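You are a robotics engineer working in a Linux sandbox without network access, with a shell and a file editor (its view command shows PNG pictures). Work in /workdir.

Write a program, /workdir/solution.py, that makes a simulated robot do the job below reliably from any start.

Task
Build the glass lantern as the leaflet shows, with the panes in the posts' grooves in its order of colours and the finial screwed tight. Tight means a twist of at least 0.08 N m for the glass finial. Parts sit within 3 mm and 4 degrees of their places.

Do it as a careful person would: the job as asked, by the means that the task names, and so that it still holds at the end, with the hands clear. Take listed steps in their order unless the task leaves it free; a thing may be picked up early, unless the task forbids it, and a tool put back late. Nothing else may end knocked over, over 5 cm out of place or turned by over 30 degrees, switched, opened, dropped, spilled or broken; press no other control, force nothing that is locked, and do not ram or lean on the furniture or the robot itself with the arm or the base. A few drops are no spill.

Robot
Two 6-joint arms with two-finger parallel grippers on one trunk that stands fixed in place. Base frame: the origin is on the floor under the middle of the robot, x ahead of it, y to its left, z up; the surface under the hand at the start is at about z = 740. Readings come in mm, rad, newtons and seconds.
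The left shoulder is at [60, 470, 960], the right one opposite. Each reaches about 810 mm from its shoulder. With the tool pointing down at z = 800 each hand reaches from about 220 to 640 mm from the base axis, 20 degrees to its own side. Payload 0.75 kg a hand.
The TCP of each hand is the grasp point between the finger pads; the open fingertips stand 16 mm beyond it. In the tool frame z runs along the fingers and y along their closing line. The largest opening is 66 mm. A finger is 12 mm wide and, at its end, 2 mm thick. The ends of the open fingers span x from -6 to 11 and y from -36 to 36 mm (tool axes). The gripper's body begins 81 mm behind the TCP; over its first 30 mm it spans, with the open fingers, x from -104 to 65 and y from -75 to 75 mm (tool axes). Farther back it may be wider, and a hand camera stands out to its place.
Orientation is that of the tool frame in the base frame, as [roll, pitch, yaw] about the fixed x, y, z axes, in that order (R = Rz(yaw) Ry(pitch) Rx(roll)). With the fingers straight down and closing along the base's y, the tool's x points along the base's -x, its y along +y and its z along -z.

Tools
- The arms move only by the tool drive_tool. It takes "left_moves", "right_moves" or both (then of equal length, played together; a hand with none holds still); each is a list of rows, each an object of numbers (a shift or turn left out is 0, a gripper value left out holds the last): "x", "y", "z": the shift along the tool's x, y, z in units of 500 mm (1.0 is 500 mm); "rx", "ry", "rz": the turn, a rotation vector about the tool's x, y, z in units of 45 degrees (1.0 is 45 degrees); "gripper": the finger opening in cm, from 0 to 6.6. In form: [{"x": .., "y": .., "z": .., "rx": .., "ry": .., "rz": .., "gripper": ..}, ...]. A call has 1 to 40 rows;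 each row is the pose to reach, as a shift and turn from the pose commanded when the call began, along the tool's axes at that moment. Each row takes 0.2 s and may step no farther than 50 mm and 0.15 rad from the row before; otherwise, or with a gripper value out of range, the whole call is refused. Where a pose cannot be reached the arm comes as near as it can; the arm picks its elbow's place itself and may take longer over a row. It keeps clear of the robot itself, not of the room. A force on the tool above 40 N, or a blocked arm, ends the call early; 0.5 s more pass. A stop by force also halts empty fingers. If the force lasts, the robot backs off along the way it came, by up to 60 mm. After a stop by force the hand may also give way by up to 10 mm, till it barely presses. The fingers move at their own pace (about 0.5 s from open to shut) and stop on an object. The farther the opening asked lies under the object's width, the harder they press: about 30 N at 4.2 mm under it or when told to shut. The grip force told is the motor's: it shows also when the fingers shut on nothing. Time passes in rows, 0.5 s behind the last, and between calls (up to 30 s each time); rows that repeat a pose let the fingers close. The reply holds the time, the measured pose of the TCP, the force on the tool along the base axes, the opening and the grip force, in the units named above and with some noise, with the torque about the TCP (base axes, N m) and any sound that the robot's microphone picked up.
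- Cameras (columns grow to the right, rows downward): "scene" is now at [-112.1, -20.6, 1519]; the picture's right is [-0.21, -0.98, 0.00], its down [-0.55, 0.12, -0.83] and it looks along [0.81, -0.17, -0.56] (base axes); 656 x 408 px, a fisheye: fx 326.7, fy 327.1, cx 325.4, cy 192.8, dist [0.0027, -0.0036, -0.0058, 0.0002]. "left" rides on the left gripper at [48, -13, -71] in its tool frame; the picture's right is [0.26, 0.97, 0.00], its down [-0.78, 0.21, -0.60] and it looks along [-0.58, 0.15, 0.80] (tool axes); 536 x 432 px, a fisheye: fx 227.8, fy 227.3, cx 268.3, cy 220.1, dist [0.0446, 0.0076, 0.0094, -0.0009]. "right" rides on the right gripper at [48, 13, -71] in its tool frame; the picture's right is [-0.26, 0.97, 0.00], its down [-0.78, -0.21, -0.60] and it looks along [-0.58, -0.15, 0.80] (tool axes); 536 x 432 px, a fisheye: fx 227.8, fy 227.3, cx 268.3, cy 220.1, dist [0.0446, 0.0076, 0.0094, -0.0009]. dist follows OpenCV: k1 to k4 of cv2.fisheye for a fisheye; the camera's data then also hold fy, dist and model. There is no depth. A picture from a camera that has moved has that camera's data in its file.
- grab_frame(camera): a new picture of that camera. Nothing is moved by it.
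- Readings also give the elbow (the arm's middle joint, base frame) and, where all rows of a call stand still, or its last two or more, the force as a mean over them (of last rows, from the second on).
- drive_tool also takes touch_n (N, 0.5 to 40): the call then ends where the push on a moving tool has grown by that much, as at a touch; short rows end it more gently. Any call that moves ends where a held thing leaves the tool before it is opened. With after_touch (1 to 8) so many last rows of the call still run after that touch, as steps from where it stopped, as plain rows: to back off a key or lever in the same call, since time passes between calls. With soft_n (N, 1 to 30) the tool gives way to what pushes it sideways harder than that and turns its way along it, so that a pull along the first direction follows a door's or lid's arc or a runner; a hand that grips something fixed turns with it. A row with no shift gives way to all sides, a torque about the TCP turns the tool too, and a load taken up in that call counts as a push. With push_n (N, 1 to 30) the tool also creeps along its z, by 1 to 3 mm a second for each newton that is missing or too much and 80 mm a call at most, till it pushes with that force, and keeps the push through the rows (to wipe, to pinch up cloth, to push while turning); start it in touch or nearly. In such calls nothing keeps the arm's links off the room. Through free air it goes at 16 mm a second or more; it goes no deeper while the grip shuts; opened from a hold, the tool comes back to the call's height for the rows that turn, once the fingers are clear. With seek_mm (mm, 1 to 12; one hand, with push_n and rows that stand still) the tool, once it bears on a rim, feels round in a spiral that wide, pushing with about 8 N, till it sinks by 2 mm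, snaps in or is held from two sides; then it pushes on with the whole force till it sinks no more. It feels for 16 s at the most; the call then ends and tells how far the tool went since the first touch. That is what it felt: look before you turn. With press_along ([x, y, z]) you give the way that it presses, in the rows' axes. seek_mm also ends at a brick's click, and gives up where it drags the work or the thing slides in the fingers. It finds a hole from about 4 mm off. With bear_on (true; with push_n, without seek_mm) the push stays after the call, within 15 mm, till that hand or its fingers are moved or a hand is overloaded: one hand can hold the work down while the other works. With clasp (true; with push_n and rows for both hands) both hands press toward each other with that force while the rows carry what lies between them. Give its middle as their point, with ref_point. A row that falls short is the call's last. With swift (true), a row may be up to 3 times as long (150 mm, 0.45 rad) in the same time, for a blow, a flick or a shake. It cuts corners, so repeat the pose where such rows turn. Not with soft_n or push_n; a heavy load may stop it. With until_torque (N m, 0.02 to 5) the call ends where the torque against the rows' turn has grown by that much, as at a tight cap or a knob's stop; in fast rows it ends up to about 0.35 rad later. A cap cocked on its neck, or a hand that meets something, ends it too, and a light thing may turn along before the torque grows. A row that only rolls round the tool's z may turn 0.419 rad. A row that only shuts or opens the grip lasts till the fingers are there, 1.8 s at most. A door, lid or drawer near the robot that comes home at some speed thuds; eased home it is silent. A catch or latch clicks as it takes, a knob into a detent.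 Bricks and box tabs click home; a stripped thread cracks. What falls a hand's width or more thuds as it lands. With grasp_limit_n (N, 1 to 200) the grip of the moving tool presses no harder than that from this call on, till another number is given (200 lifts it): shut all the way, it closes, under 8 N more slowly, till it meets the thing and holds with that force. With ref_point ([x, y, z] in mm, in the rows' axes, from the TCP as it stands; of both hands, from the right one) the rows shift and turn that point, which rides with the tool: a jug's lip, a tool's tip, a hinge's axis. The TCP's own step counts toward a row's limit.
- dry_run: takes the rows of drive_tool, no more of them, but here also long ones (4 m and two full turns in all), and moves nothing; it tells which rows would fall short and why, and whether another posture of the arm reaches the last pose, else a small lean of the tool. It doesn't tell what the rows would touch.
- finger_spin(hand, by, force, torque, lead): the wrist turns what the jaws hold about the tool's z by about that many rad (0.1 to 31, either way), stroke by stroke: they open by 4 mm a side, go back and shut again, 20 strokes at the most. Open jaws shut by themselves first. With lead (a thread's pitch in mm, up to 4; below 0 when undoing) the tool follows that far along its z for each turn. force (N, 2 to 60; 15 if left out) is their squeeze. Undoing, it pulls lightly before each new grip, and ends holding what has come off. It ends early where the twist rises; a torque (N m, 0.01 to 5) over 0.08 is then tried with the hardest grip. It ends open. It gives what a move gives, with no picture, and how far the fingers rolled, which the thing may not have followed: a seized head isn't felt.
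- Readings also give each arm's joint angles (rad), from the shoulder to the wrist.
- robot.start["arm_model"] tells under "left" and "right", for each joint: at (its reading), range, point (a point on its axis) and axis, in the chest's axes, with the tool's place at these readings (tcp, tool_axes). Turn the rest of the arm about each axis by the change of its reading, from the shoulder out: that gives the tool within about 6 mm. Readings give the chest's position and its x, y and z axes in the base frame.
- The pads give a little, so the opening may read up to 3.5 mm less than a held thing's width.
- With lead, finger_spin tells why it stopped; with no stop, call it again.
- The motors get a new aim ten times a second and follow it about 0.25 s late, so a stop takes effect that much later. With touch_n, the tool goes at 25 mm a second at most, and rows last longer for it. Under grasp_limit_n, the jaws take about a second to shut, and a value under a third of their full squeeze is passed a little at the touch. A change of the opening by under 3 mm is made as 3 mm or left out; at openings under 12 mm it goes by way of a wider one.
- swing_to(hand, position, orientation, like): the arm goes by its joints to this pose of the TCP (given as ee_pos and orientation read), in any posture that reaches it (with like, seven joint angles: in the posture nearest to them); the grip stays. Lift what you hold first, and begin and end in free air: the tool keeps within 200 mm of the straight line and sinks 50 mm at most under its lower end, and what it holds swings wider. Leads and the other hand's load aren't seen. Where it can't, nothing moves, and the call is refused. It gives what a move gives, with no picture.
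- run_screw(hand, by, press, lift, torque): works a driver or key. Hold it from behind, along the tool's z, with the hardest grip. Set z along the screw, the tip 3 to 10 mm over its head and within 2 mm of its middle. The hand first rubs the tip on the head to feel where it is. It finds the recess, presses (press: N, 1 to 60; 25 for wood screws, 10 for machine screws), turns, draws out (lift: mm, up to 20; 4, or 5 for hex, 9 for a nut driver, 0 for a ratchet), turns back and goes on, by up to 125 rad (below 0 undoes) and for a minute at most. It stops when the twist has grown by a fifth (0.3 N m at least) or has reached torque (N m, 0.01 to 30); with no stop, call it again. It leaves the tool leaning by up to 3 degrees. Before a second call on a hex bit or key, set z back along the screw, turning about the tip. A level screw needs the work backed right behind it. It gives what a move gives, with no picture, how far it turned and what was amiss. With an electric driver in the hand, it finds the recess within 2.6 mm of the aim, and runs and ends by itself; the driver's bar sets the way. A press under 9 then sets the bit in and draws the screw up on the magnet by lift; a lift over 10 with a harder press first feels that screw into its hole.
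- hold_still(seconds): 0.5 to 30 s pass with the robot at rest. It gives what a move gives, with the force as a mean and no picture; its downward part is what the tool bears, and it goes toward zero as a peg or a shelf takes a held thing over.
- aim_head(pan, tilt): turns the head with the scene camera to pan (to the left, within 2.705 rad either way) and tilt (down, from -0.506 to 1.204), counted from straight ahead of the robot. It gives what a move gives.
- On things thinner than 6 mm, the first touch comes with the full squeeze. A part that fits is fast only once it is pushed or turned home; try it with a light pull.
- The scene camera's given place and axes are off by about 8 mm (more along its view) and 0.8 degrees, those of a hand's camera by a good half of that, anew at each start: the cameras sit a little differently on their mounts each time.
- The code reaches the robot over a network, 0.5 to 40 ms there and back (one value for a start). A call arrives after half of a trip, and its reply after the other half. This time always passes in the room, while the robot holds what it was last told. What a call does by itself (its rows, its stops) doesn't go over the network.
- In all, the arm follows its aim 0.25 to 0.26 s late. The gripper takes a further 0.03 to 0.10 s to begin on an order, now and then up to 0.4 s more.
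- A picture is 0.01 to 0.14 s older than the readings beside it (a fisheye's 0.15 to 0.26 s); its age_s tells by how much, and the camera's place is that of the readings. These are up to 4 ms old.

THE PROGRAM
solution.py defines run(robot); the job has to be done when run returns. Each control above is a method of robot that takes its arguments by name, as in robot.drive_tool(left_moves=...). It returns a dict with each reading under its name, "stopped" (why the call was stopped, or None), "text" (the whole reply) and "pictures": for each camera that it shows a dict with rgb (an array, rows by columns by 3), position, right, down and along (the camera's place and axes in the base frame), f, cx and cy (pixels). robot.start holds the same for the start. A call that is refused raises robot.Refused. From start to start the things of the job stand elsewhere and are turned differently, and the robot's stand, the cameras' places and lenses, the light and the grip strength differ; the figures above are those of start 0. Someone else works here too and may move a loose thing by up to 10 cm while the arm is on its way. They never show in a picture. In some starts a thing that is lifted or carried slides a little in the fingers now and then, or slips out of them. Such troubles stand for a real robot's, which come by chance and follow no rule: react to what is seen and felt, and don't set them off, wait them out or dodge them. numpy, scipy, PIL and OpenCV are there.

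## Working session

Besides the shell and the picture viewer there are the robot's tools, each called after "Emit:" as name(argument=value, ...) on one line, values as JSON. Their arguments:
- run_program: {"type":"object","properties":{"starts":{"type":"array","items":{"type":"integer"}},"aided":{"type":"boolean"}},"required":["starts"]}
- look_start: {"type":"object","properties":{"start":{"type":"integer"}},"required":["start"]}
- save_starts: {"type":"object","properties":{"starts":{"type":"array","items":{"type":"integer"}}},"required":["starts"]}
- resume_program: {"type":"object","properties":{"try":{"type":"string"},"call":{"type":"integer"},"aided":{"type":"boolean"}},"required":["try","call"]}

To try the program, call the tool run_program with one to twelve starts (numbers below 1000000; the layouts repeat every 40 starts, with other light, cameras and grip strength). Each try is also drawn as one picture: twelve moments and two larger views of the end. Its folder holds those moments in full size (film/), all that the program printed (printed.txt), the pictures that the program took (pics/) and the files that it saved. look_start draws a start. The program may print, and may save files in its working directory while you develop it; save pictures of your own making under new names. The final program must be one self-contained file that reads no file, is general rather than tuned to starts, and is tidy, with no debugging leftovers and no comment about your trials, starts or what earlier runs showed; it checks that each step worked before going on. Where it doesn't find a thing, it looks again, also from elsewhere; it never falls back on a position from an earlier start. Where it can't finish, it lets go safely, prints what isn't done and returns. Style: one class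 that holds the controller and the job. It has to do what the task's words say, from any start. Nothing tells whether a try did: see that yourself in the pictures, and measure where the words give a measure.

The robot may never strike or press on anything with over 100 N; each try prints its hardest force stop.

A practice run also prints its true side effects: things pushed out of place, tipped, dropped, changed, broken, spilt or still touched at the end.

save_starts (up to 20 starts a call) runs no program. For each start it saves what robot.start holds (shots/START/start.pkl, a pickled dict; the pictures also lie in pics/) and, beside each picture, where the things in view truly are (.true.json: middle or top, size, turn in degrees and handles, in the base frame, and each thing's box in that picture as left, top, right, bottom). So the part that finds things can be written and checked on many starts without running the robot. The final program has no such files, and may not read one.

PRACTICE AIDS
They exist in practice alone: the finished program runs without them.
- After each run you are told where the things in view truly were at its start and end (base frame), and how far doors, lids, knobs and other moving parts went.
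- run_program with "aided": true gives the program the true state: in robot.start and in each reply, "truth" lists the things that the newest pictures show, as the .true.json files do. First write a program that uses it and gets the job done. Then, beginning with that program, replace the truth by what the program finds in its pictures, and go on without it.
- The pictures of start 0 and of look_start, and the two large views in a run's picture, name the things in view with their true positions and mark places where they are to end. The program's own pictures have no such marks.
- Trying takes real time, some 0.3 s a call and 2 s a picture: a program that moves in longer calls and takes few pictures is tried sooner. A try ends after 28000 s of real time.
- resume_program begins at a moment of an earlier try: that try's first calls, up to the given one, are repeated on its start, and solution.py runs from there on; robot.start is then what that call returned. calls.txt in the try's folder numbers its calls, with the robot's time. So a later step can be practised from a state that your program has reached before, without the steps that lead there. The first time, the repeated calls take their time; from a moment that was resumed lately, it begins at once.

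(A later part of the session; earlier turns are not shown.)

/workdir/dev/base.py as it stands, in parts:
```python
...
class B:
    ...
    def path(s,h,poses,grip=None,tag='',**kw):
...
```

Emit:
run_program(starts=[81,82,45,49,56,58,59,60,67,71,77,79], aided=true)

```text
start 81: the program ran to its end; ended at 37 s after 36 calls; force stops 0; side effects: none; picture: runs/007_start81/film.png
truly, at the start (base frame, mm): lantern plinth middle [452.0, 86.0, 755.0], turned -6.0 degrees; grooved corner post middle [563.0, 426.0, 812.0], turned -98.0 degrees; grooved corner post middle [555.0, 372.0, 812.0], turned -98.0 degrees; grooved corner post middle [547.0, 318.0, 812.0], turned -8.0 degrees; grooved corner post middle [539.0, 263.0, 812.0], turned 172.0 degrees; teal lantern pane middle [411.0, -72.0, 802.0], turned -67.0 degrees; yellow lantern pane middle [337.0, -103.0, 802.0], turned -67.0 degrees; red lantern pane middle [451.0, -176.0, 802.0], turned -67.0 degrees; blue lantern pane middle [380.0, -206.0, 802.0], turned -67.0 degrees; battery tea light middle [303.0, 153.0, 759.0], turned -163.0 degrees; lantern roof middle [388.0, 283.0, 765.0], turned 48.0 degrees; glass finial middle [573.0, 79.0, 754.0], turned -50.0 degrees; pane stand middle [394.0, -139.0, 753.0], turned -67.0 degrees; post stand middle [551.0, 345.0, 751.0], turned -98.0 degrees
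truly, at the end (base frame, mm): lantern plinth middle [452.0, 86.0, 755.0], turned -6.0 degrees; grooved corner post middle [563.0, 426.0, 812.0], turned -98.0 degrees; grooved corner post middle [555.0, 372.0, 812.0], turned -98.0 degrees; grooved corner post middle [547.0, 318.0, 812.0], turned -8.0 degrees; grooved corner post middle [539.0, 263.0, 812.0], turned 172.0 degrees; teal lantern pane middle [411.0, -72.0, 802.0], turned -67.0 degrees; yellow lantern pane middle [337.0, -103.0, 802.0], turned -67.0 degrees; red lantern pane middle [451.0, -176.0, 802.0], turned -67.0 degrees; blue lantern pane middle [380.0, -206.0, 802.0], turned -67.0 degrees; battery tea light middle [303.0, 153.0, 759.0], turned -163.0 degrees; lantern roof middle [388.0, 283.0, 765.0], turned 48.0 degrees; glass finial middle [573.0, 79.0, 754.0], turned -50.0 degrees; post stand middle [551.0, 345.0, 751.0], turned -98.0 degrees

start 82: the program ran to its end; ended at 37 s after 36 calls; force stops 0; side effects: none; picture: runs/007_start82/film.png
truly, at the start (base frame, mm): lantern plinth middle [377.0, 79.0, 755.0], turned -120.0 degrees; grooved corner post middle [515.0, 436.0, 812.0], turned -83.0 degrees; grooved corner post middle [522.0, 382.0, 812.0], turned -83.0 degrees; grooved corner post middle [529.0, 327.0, 812.0], turned 7.0 degrees; grooved corner post middle [536.0, 273.0, 812.0], turned -173.0 degrees; teal lantern pane middle [639.0, 17.0, 802.0], turned -99.0 degrees; yellow lantern pane middle [560.0, 29.0, 802.0], turned -99.0 degrees; red lantern pane middle [619.0, -93.0, 802.0], turned -99.0 degrees; blue lantern pane middle [543.0, -82.0, 802.0], turned -99.0 degrees; battery tea light middle [346.0, -50.0, 759.0], turned 67.0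 degrees; lantern roof middle [402.0, 363.0, 765.0], turned -89.0 degrees; glass finial middle [706.0, -188.0, 754.0], turned -139.0 degrees; post stand middle [526.0, 355.0, 751.0], turned -83.0 degrees; pane stand middle [590.0, -32.0, 753.0], turned -99.0 degrees
truly, at the end (base frame, mm): lantern plinth middle [377.0, 79.0, 755.0], turned -120.0 degrees; grooved corner post middle [515.0, 436.0, 812.0], turned -83.0 degrees; grooved corner post middle [522.0, 382.0, 812.0], turned -83.0 degrees; grooved corner post middle [529.0, 327.0, 812.0], turned 7.0 degrees; grooved corner post middle [536.0, 273.0, 812.0], turned -173.0 degrees; teal lantern pane middle [639.0, 17.0, 802.0], turned -99.0 degrees; yellow lantern pane middle [560.0, 29.0, 802.0], turned -99.0 degrees; red lantern pane middle [619.0, -93.0, 802.0], turned -99.0 degrees; blue lantern pane middle [543.0, -82.0, 802.0], turned -99.0 degrees; battery tea light middle [346.0, -50.0, 759.0], turned 67.0 degrees; lantern roof middle [402.0, 363.0, 765.0], turned -89.0 degrees; glass finial middle [706.0, -188.0, 754.0], turned -139.0 degrees; post stand middle [526.0, 355.0, 751.0], turned -83.0 degrees

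start 45: the program ran to its end; ended at 37 s after 36 calls; force stops 0; side effects: none; picture: runs/007_start45/film.png
truly, at the start (base frame, mm): lantern plinth middle [487.0, 67.0, 755.0], turned -172.0 degrees; grooved corner post middle [589.0, 358.0, 812.0], turned -104.0 degrees; grooved corner post middle [576.0, 304.0, 812.0], turned -104.0 degrees; grooved corner post middle [562.0, 251.0, 812.0], turned -14.0 degrees; grooved corner post middle [549.0, 198.0, 812.0], turned 166.0 degrees; teal lantern pane middle [543.0, -88.0, 802.0], turned -97.0 degrees; yellow lantern pane middle [464.0, -79.0, 802.0], turned -97.0 degrees; red lantern pane middle [527.0, -199.0, 802.0], turned -97.0 degrees; blue lantern pane middle [451.0, -190.0, 802.0], turned -97.0 degrees; battery tea light middle [331.0, -280.0, 759.0], turned -107.0 degrees; lantern roof middle [311.0, 189.0, 765.0], turned 49.0 degrees; pane stand middle [495.0, -139.0, 753.0], turned -97.0 degrees; post stand middle [569.0, 278.0, 751.0], turned -104.0 degrees; lantern leaflet middle [752.0, 150.0, 873.0], turned -87.0 degrees
truly, at the end (base frame, mm): lantern plinth middle [487.0, 67.0, 755.0], turned -172.0 degrees; grooved corner post middle [589.0, 358.0, 812.0], turned -104.0 degrees; grooved corner post middle [576.0, 304.0, 812.0], turned -104.0 degrees; grooved corner post middle [562.0, 251.0, 812.0], turned -14.0 degrees; grooved corner post middle [549.0, 198.0, 812.0], turned 166.0 degrees; teal lantern pane middle [543.0, -88.0, 802.0], turned -97.0 degrees; yellow lantern pane middle [464.0, -79.0, 802.0], turned -97.0 degrees; red lantern pane middle [527.0, -199.0, 802.0], turned -97.0 degrees; blue lantern pane middle [451.0, -190.0, 802.0],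 turned -97.0 degrees; battery tea light middle [331.0, -280.0, 759.0], turned -107.0 degrees; lantern roof middle [311.0, 189.0, 765.0], turned 49.0 degrees; glass finial middle [620.0, -100.0, 754.0], turned -41.0 degrees

start 49: the program ran to its end; ended at 37 s after 36 calls; force stops 0; side effects: none; picture: runs/007_start49/film.png
truly, at the start (base frame, mm): lantern plinth middle [406.0, 11.0, 755.0], turned -91.0 degrees; grooved corner post middle [552.0, 277.0, 812.0], turned -83.0 degrees; grooved corner post middle [559.0, 223.0, 812.0], turned -83.0 degrees; grooved corner post middle [566.0, 168.0, 812.0], turned 7.0 degrees; grooved corner post middle [573.0, 114.0, 812.0], turned -173.0 degrees; teal lantern pane middle [573.0, -180.0, 802.0], turned -89.0 degrees; yellow lantern pane middle [493.0, -182.0, 802.0], turned -89.0 degrees; red lantern pane middle [571.0, -292.0, 802.0], turned -89.0 degrees; blue lantern pane middle [495.0, -293.0, 802.0], turned -89.0 degrees; battery tea light middle [634.0, -207.0, 759.0], turned -113.0 degrees; lantern roof middle [373.0, 181.0, 765.0], turned -84.0 degrees; glass finial middle [432.0, -236.0, 754.0], turned -3.0 degrees; pane stand middle [532.0, -237.0, 753.0], turned -89.0 degrees
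truly, at the end (base frame, mm): lantern plinth middle [406.0, 11.0, 755.0], turned -91.0 degrees; grooved corner post middle [552.0, 277.0, 812.0], turned -83.0 degrees; grooved corner post middle [559.0, 223.0, 812.0], turned -83.0 degrees; grooved corner post middle [566.0, 168.0, 812.0], turned 7.0 degrees; grooved corner post middle [573.0, 114.0, 812.0], turned -173.0 degrees; teal lantern pane middle [573.0, -180.0, 802.0], turned -89.0 degrees; yellow lantern pane middle [493.0, -182.0, 802.0], turned -89.0 degrees; red lantern pane middle [571.0, -292.0, 802.0], turned -89.0 degrees; blue lantern pane middle [495.0, -293.0, 802.0], turned -89.0 degrees; lantern roof middle [373.0, 181.0, 765.0], turned -84.0 degrees; glass finial middle [432.0, -236.0, 754.0], turned -3.0 degrees

start 56: the program ran to its end; ended at 37 s after 36 calls; force stops 0; side effects: none; picture: runs/007_start56/film.png
truly, at the start (base frame, mm): lantern plinth middle [365.0, -19.0, 755.0], turned 89.0 degrees; grooved corner post middle [627.0, 301.0, 812.0], turned -116.0 degrees; grooved corner post middle [603.0, 252.0, 812.0], turned -116.0 degrees; grooved corner post middle [578.0, 203.0, 812.0], turned -26.0 degrees; grooved corner post middle [554.0, 153.0, 812.0], turned 154.0 degrees; teal lantern pane middle [579.0, -121.0, 802.0], turned -85.0 degrees; yellow lantern pane middle [499.0, -128.0, 802.0], turned -85.0 degrees; red lantern pane middle [585.0, -233.0, 802.0], turned -85.0 degrees; blue lantern pane middle [509.0, -240.0, 802.0], turned -85.0 degrees; battery tea light middle [667.0, -189.0, 759.0], turned 117.0 degrees; lantern roof middle [385.0, 251.0, 765.0], turned -108.0 degrees; glass finial middle [637.0, 24.0, 754.0], turned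 -80.0 degrees; pane stand middle [542.0, -181.0, 753.0], turned -85.0 degrees
truly, at the end (base frame, mm): lantern plinth middle [365.0, -19.0, 755.0], turned 89.0 degrees; grooved corner post middle [627.0, 301.0, 812.0], turned -116.0 degrees; grooved corner post middle [603.0, 252.0, 812.0], turned -116.0 degrees; grooved corner post middle [578.0, 203.0, 812.0], turned -26.0 degrees; grooved corner post middle [554.0, 153.0, 812.0], turned 154.0 degrees; teal lantern pane middle [579.0, -121.0, 802.0], turned -85.0 degrees; yellow lantern pane middle [499.0, -128.0, 802.0], turned -85.0 degrees; red lantern pane middle [585.0, -233.0, 802.0], turned -85.0 degrees; blue lantern pane middle [509.0, -240.0, 802.0], turned -85.0 degrees; battery tea light middle [667.0, -189.0, 759.0], turned 117.0 degrees; lantern roof middle [385.0, 251.0, 765.0], turned -108.0 degrees; glass finial middle [637.0, 24.0, 754.0], turned -80.0 degrees

start 58: the program ran to its end; ended at 37 s after 36 calls; force stops 0; side effects: none; picture: runs/007_start58/film.png
truly, at the start (base frame, mm): lantern plinth middle [484.0, 51.0, 755.0], turned -92.0 degrees; grooved corner post middle [528.0, 334.0, 812.0], turned -109.0 degrees; grooved corner post middle [511.0, 282.0, 812.0], turned -109.0 degrees; grooved corner post middle [493.0, 230.0, 812.0], turned -19.0 degrees; grooved corner post middle [476.0, 178.0, 812.0], turned 161.0 degrees; teal lantern pane middle [685.0, -182.0, 802.0], turned -96.0 degrees; yellow lantern pane middle [605.0, -173.0, 802.0], turned -96.0 degrees; red lantern pane middle [669.0, -293.0, 802.0], turned -96.0 degrees; blue lantern pane middle [593.0, -285.0, 802.0], turned -96.0 degrees; battery tea light middle [434.0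, -290.0, 759.0], turned 55.0 degrees; lantern roof middle [638.0, 49.0, 765.0], turned 82.0 degrees; glass finial middle [379.0, -29.0, 754.0], turned -109.0 degrees; post stand middle [502.0, 256.0, 751.0], turned -109.0 degrees
truly, at the end (base frame, mm): lantern plinth middle [484.0, 51.0, 755.0], turned -92.0 degrees; grooved corner post middle [528.0, 334.0, 812.0], turned -109.0 degrees; grooved corner post middle [511.0, 282.0, 812.0], turned -109.0 degrees; grooved corner post middle [493.0, 230.0, 812.0], turned -19.0 degrees; grooved corner post middle [476.0, 178.0, 812.0], turned 161.0 degrees; teal lantern pane middle [685.0, -182.0, 802.0], turned -96.0 degrees; yellow lantern pane middle [605.0, -173.0, 802.0], turned -96.0 degrees; red lantern pane middle [669.0, -293.0, 802.0], turned -96.0 degrees; blue lantern pane middle [593.0, -285.0, 802.0], turned -96.0 degrees; battery tea light middle [434.0, -290.0, 759.0], turned 55.0 degrees; lantern roof middle [638.0, 49.0, 765.0], turned 82.0 degrees; glass finial middle [379.0, -29.0, 754.0], turned -109.0 degrees; post stand middle [502.0, 256.0, 751.0], turned -109.0 degrees

start 59: the program ran to its end; ended at 37 s after 36 calls; force stops 0; side effects: none; picture: runs/007_start59/film.png
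truly, at the start (base frame, mm): lantern plinth middle [402.0, 7.0, 755.0], turned -178.0 degrees; grooved corner post middle [631.0, 182.0, 812.0], turned -105.0 degrees; grooved corner post middle [616.0, 129.0, 812.0], turned -105.0 degrees; grooved corner post middle [602.0, 76.0, 812.0], turned -15.0 degrees; grooved corner post middle [587.0, 23.0, 812.0], turned 165.0 degrees; teal lantern pane middle [519.0, -203.0, 802.0], turned -88.0 degrees; yellow lantern pane middle [439.0, -206.0, 802.0], turned -88.0 degrees; red lantern pane middle [519.0, -315.0, 802.0], turned -88.0 degrees; blue lantern pane middle [443.0, -318.0, 802.0], turned -88.0 degrees; battery tea light middle [488.0, 181.0, 759.0], turned 75.0 degrees; lantern roof middle [369.0, 156.0, 765.0], turned -171.0 degrees; glass finial middle [390.0, -110.0, 754.0], turned -89.0 degrees; pane stand middle [479.0, -261.0, 753.0], turned -88.0 degrees; post stand middle [609.0, 103.0, 751.0], turned -105.0 degrees
truly, at the end (base frame, mm): lantern plinth middle [402.0, 7.0, 755.0], turned -178.0 degrees; grooved corner post middle [631.0, 182.0, 812.0], turned -105.0 degrees; grooved corner post middle [616.0, 129.0, 812.0], turned -105.0 degrees; grooved corner post middle [602.0, 76.0, 812.0], turned -15.0 degrees; grooved corner post middle [587.0, 23.0, 812.0], turned 165.0 degrees; teal lantern pane middle [519.0, -203.0, 802.0], turned -88.0 degrees; yellow lantern pane middle [439.0, -206.0, 802.0], turned -88.0 degrees; red lantern pane middle [519.0, -315.0, 802.0], turned -88.0 degrees; blue lantern pane middle [443.0, -318.0, 802.0], turned -88.0 degrees; battery tea light middle [488.0, 181.0, 759.0], turned 75.0 degrees; lantern roof middle [369.0, 156.0, 765.0], turned -171.0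 degrees; glass finial middle [390.0, -110.0, 754.0], turned -89.0 degrees; pane stand middle [479.0, -261.0, 753.0], turned -88.0 degrees

start 60: the program ran to its end; ended at 37 s after 36 calls; force stops 0; side effects: none; picture: runs/007_start60/film.png
truly, at the start (base frame, mm): lantern plinth middle [339.0, -254.0, 755.0], turned 174.0 degrees; grooved corner post middle [557.0, 286.0, 812.0], turned -117.0 degrees; grooved corner post middle [532.0, 237.0, 812.0], turned -117.0 degrees; grooved corner post middle [506.0, 188.0, 812.0], turned -27.0 degrees; grooved corner post middle [481.0, 140.0, 812.0], turned 153.0 degrees; teal lantern pane middle [545.0, -65.0, 802.0], turned -95.0 degrees; yellow lantern pane middle [465.0, -57.0, 802.0], turned -95.0 degrees; red lantern pane middle [531.0, -176.0, 802.0], turned -95.0 degrees; blue lantern pane middle [455.0, -169.0, 802.0], turned -95.0 degrees; battery tea light middle [291.0, -48.0, 759.0], turned 105.0 degrees; lantern roof middle [354.0, 157.0, 765.0], turned -174.0 degrees; pane stand middle [498.0, -117.0, 753.0], turned -95.0 degrees; post stand middle [519.0, 213.0, 751.0], turned -117.0 degrees; lantern leaflet middle [779.0, -68.0, 873.0], turned -86.0 degrees
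truly, at the end (base frame, mm): lantern plinth middle [339.0, -254.0, 755.0], turned 174.0 degrees; grooved corner post middle [557.0, 286.0, 812.0], turned -117.0 degrees; grooved corner post middle [532.0, 237.0, 812.0], turned -117.0 degrees; grooved corner post middle [506.0, 188.0, 812.0], turned -27.0 degrees; grooved corner post middle [481.0, 140.0, 812.0], turned 153.0 degrees; teal lantern pane middle [545.0, -65.0, 802.0], turned -95.0 degrees; yellow lantern pane middle [465.0, -57.0, 802.0], turned -95.0 degrees; red lantern pane middle [531.0, -176.0, 802.0], turned -95.0 degrees; blue lantern pane middle [455.0, -169.0, 802.0], turned -95.0 degrees; battery tea light middle [291.0, -48.0, 759.0], turned 105.0 degrees; lantern roof middle [354.0, 157.0, 765.0], turned -174.0 degrees; glass finial middle [620.0, -111.0, 754.0], turned 46.0 degrees

start 67: the program ran to its end; ended at 37 s after 36 calls; force stops 0; side effects: none; picture: runs/007_start67/film.png
truly, at the start (base frame, mm): lantern plinth middle [369.0, 158.0, 755.0], turned 144.0 degrees; grooved corner post middle [547.0, 467.0, 812.0], turned -114.0 degrees; grooved corner post middle [524.0, 417.0, 812.0], turned -114.0 degrees; grooved corner post middle [501.0, 367.0, 812.0], turned -24.0 degrees; grooved corner post middle [478.0, 317.0, 812.0], turned 156.0 degrees; teal lantern pane middle [545.0, -50.0, 802.0], turned -117.0 degrees; yellow lantern pane middle [474.0, -13.0, 802.0], turned -117.0 degrees; red lantern pane middle [491.0, -148.0, 802.0], turned -117.0 degrees; blue lantern pane middle [423.0, -113.0, 802.0], turned -117.0 degrees; battery tea light middle [496.0, 117.0, 759.0], turned 87.0 degrees; lantern roof middle [319.0, 364.0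, 765.0], turned 160.0 degrees; glass finial middle [345.0, -33.0, 754.0], turned 79.0 degrees; pane stand middle [483.0, -81.0, 753.0], turned -117.0 degrees; post stand middle [513.0, 392.0, 751.0], turned -114.0 degrees; lantern leaflet middle [759.0, 229.0, 873.0], turned -76.0 degrees
truly, at the end (base frame, mm): lantern plinth middle [369.0, 158.0, 755.0], turned 144.0 degrees; grooved corner post middle [547.0, 467.0, 812.0], turned -114.0 degrees; grooved corner post middle [524.0, 417.0, 812.0], turned -114.0 degrees; grooved corner post middle [501.0, 367.0, 812.0], turned -24.0 degrees; grooved corner post middle [478.0, 317.0, 812.0], turned 156.0 degrees; teal lantern pane middle [545.0, -50.0, 802.0], turned -117.0 degrees; yellow lantern pane middle [474.0, -13.0, 802.0], turned -117.0 degrees; red lantern pane middle [491.0, -148.0, 802.0], turned -117.0 degrees; blue lantern pane middle [423.0, -113.0, 802.0], turned -117.0 degrees; battery tea light middle [496.0, 117.0, 759.0], turned 87.0 degrees; lantern roof middle [319.0, 364.0, 765.0], turned 160.0 degrees; glass finial middle [345.0, -33.0, 754.0], turned 79.0 degrees; post stand middle [513.0, 392.0, 751.0], turned -114.0 degrees

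start 71: the program ran to its end; ended at 36 s after 36 calls; force stops 0; side effects: none; picture: runs/007_start71/film.png
truly, at the start (base frame, mm): lantern plinth middle [338.0, 235.0, 755.0], turned 168.0 degrees; grooved corner post middle [506.0, 483.0, 812.0], turned -99.0 degrees; grooved corner post middle [497.0, 429.0, 812.0], turned -99.0 degrees; grooved corner post middle [489.0, 374.0, 812.0], turned -9.0 degrees; grooved corner post middle [480.0, 320.0, 812.0], turned 171.0 degrees; teal lantern pane middle [449.0, -58.0, 802.0], turned -98.0 degrees; yellow lantern pane middle [370.0, -47.0, 802.0], turned -98.0 degrees; red lantern pane middle [431.0, -168.0, 802.0], turned -98.0 degrees; blue lantern pane middle [355.0, -158.0, 802.0], turned -98.0 degrees; battery tea light middle [526.0, 150.0, 759.0], turned 59.0 degrees; lantern roof middle [316.0, 447.0, 765.0], turned 92.0 degrees; glass finial middle [545.0, -163.0, 754.0], turned -150.0 degrees; post stand middle [493.0, 402.0, 751.0], turned -99.0 degrees
truly, at the end (base frame, mm): lantern plinth middle [338.0, 235.0, 755.0], turned 168.0 degrees; grooved corner post middle [506.0, 483.0, 812.0], turned -99.0 degrees; grooved corner post middle [497.0, 429.0, 812.0], turned -99.0 degrees; grooved corner post middle [489.0, 374.0, 812.0], turned -9.0 degrees; grooved corner post middle [480.0, 320.0, 812.0], turned 171.0 degrees; teal lantern pane middle [449.0, -58.0, 802.0], turned -98.0 degrees; yellow lantern pane middle [370.0, -47.0, 802.0], turned -98.0 degrees; red lantern pane middle [431.0, -168.0, 802.0], turned -98.0 degrees; blue lantern pane middle [355.0, -158.0, 802.0], turned -98.0 degrees; battery tea light middle [526.0, 150.0, 759.0], turned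 59.0 degrees; lantern roof middle [316.0, 447.0, 765.0], turned 92.0 degrees; glass finial middle [545.0, -163.0, 754.0], turned -150.0 degrees; post stand middle [493.0, 402.0, 751.0], turned -99.0 degrees

start 77: the program ran to its end; ended at 37 s after 36 calls; force stops 0; side effects: none; picture: runs/007_start77/film.png
truly, at the start (base frame, mm): lantern plinth middle [573.0, -20.0, 755.0], turned 179.0 degrees; grooved corner post middle [490.0, 321.0, 812.0], turned -88.0 degrees; grooved corner post middle [491.0, 266.0, 812.0], turned -88.0 degrees; grooved corner post middle [493.0, 211.0, 812.0], turned 2.0 degrees; grooved corner post middle [494.0, 156.0, 812.0], turned -178.0 degrees; teal lantern pane middle [380.0, -148.0, 802.0], turned -69.0 degrees; yellow lantern pane middle [305.0, -176.0, 802.0], turned -69.0 degrees; red lantern pane middle [417.0, -254.0, 802.0], turned -69.0 degrees; blue lantern pane middle [345.0, -281.0, 802.0], turned -69.0 degrees; battery tea light middle [401.0, 15.0, 759.0], turned -80.0 degrees; lantern roof middle [319.0, 222.0, 765.0], turned -155.0 degrees; glass finial middle [556.0, -171.0, 754.0], turned -109.0 degrees; post stand middle [492.0, 238.0, 751.0], turned -88.0 degrees; pane stand middle [361.0, -215.0, 753.0], turned -69.0 degrees
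truly, at the end (base frame, mm): lantern plinth middle [573.0, -20.0, 755.0], turned 179.0 degrees; grooved corner post middle [490.0, 321.0, 812.0], turned -88.0 degrees; grooved corner post middle [491.0, 266.0, 812.0], turned -88.0 degrees; grooved corner post middle [493.0, 211.0, 812.0], turned 2.0 degrees; grooved corner post middle [494.0, 156.0, 812.0], turned -178.0 degrees; teal lantern pane middle [380.0, -148.0, 802.0], turned -69.0 degrees; yellow lantern pane middle [305.0, -176.0, 802.0], turned -69.0 degrees; red lantern pane middle [417.0, -254.0, 802.0], turned -69.0 degrees; blue lantern pane middle [345.0, -281.0, 802.0], turned -69.0 degrees; battery tea light middle [401.0, 15.0, 759.0], turned -80.0 degrees; lantern roof middle [319.0, 222.0, 765.0], turned -155.0 degrees; glass finial middle [556.0, -171.0, 754.0], turned -109.0 degrees; pane stand middle [361.0, -215.0, 753.0], turned -69.0 degrees; post stand middle [492.0, 238.0, 751.0], turned -88.0 degrees

start 79: the program ran to its end; ended at 35 s after 36 calls; force stops 0; side effects: none; picture: runs/007_start79/film.png
truly, at the start (base frame, mm): lantern plinth middle [376.0, -60.0, 755.0], turned -95.0 degrees; grooved corner post middle [556.0, 195.0, 812.0], turned -68.0 degrees; grooved corner post middle [577.0, 144.0, 812.0], turned -68.0 degrees; grooved corner post middle [598.0, 93.0, 812.0], turned 22.0 degrees; grooved corner post middle [619.0, 42.0, 812.0], turned -158.0 degrees; teal lantern pane middle [582.0, -164.0, 802.0], turned -90.0 degrees; yellow lantern pane middle [502.0, -164.0, 802.0], turned -90.0 degrees; red lantern pane middle [578.0, -276.0, 802.0], turned -90.0 degrees; blue lantern pane middle [502.0, -276.0, 802.0], turned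 -90.0 degrees; battery tea light middle [402.0, -190.0, 759.0], turned 64.0 degrees; lantern roof middle [424.0, 236.0, 765.0], turned 13.0 degrees; glass finial middle [671.0, -79.0, 754.0], turned -158.0 degrees; pane stand middle [540.0, -220.0, 753.0], turned -90.0 degrees
truly, at the end (base frame, mm): lantern plinth middle [376.0, -60.0, 755.0], turned -95.0 degrees; grooved corner post middle [556.0, 195.0, 812.0], turned -68.0 degrees; grooved corner post middle [577.0, 144.0, 812.0], turned -68.0 degrees; grooved corner post middle [598.0, 93.0, 812.0], turned 22.0 degrees; grooved corner post middle [619.0, 42.0, 812.0], turned -158.0 degrees; teal lantern pane middle [582.0, -164.0, 802.0], turned -90.0 degrees; yellow lantern pane middle [502.0, -164.0, 802.0], turned -90.0 degrees; red lantern pane middle [578.0, -276.0, 802.0], turned -90.0 degrees; blue lantern pane middle [502.0, -276.0, 802.0], turned -90.0 degrees; battery tea light middle [402.0, -190.0, 759.0], turned 64.0 degrees; lantern roof middle [424.0, 236.0, 765.0], turned 13.0 degrees; glass finial middle [671.0, -79.0, 754.0], turned -158.0 degrees
```

```bash
cd /workdir; cat dev/montage.py; python - <<'E'
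import sys,pickle,cv2,numpy as np
sys.path.insert(0,'dev')
L=pickle.load(open('runs/007_start81/log.pkl','rb'))
ims=[cv2.resize(l['pic']['rgb'][:,:,::-1],(536,432)) if l['cam']!='scene' else l['pic']['rgb'][:,60:596,::-1] for l in L]
ims[0]=np.pad(ims[0],((0,24),(0,0),(0,0)))
ims=[ims[i] for i in (0,1,2,3,4,7)]
cv2.imwrite('tmp/m.png',np.vstack([np.hstack(ims[:3]),np.hstack(ims[3:])]))
E
```

```text
import sys, cv2, numpy as np
def montage(ims, cols, out, scale=1.0):
    h=max(i.shape[0] for i in ims); w=max(i.shape[1] for i in ims)
    rows=(len(ims)+cols-1)//cols
    M=np.zeros((rows*h,cols*w,3),np.uint8)
    for k,i in enumerate(ims):
        M[k//cols*h:k//cols*h+i.shape[0],k%cols*w:k%cols*w+i.shape[1]]=i
    if scale!=1: M=cv2.resize(M,None,fx=scale,fy=scale,interpolation=cv2.INTER_CUBIC if scale>1 else cv2.INTER_AREA)
    cv2.imwrite(out,M)
if __name__=='__main__':
    out=sys.argv[1]; cols=int(sys.argv[2]); sc=float(sys.argv[3])
    montage([cv2.imread(f) for f in sys.argv[4:]],cols,out,sc)
```

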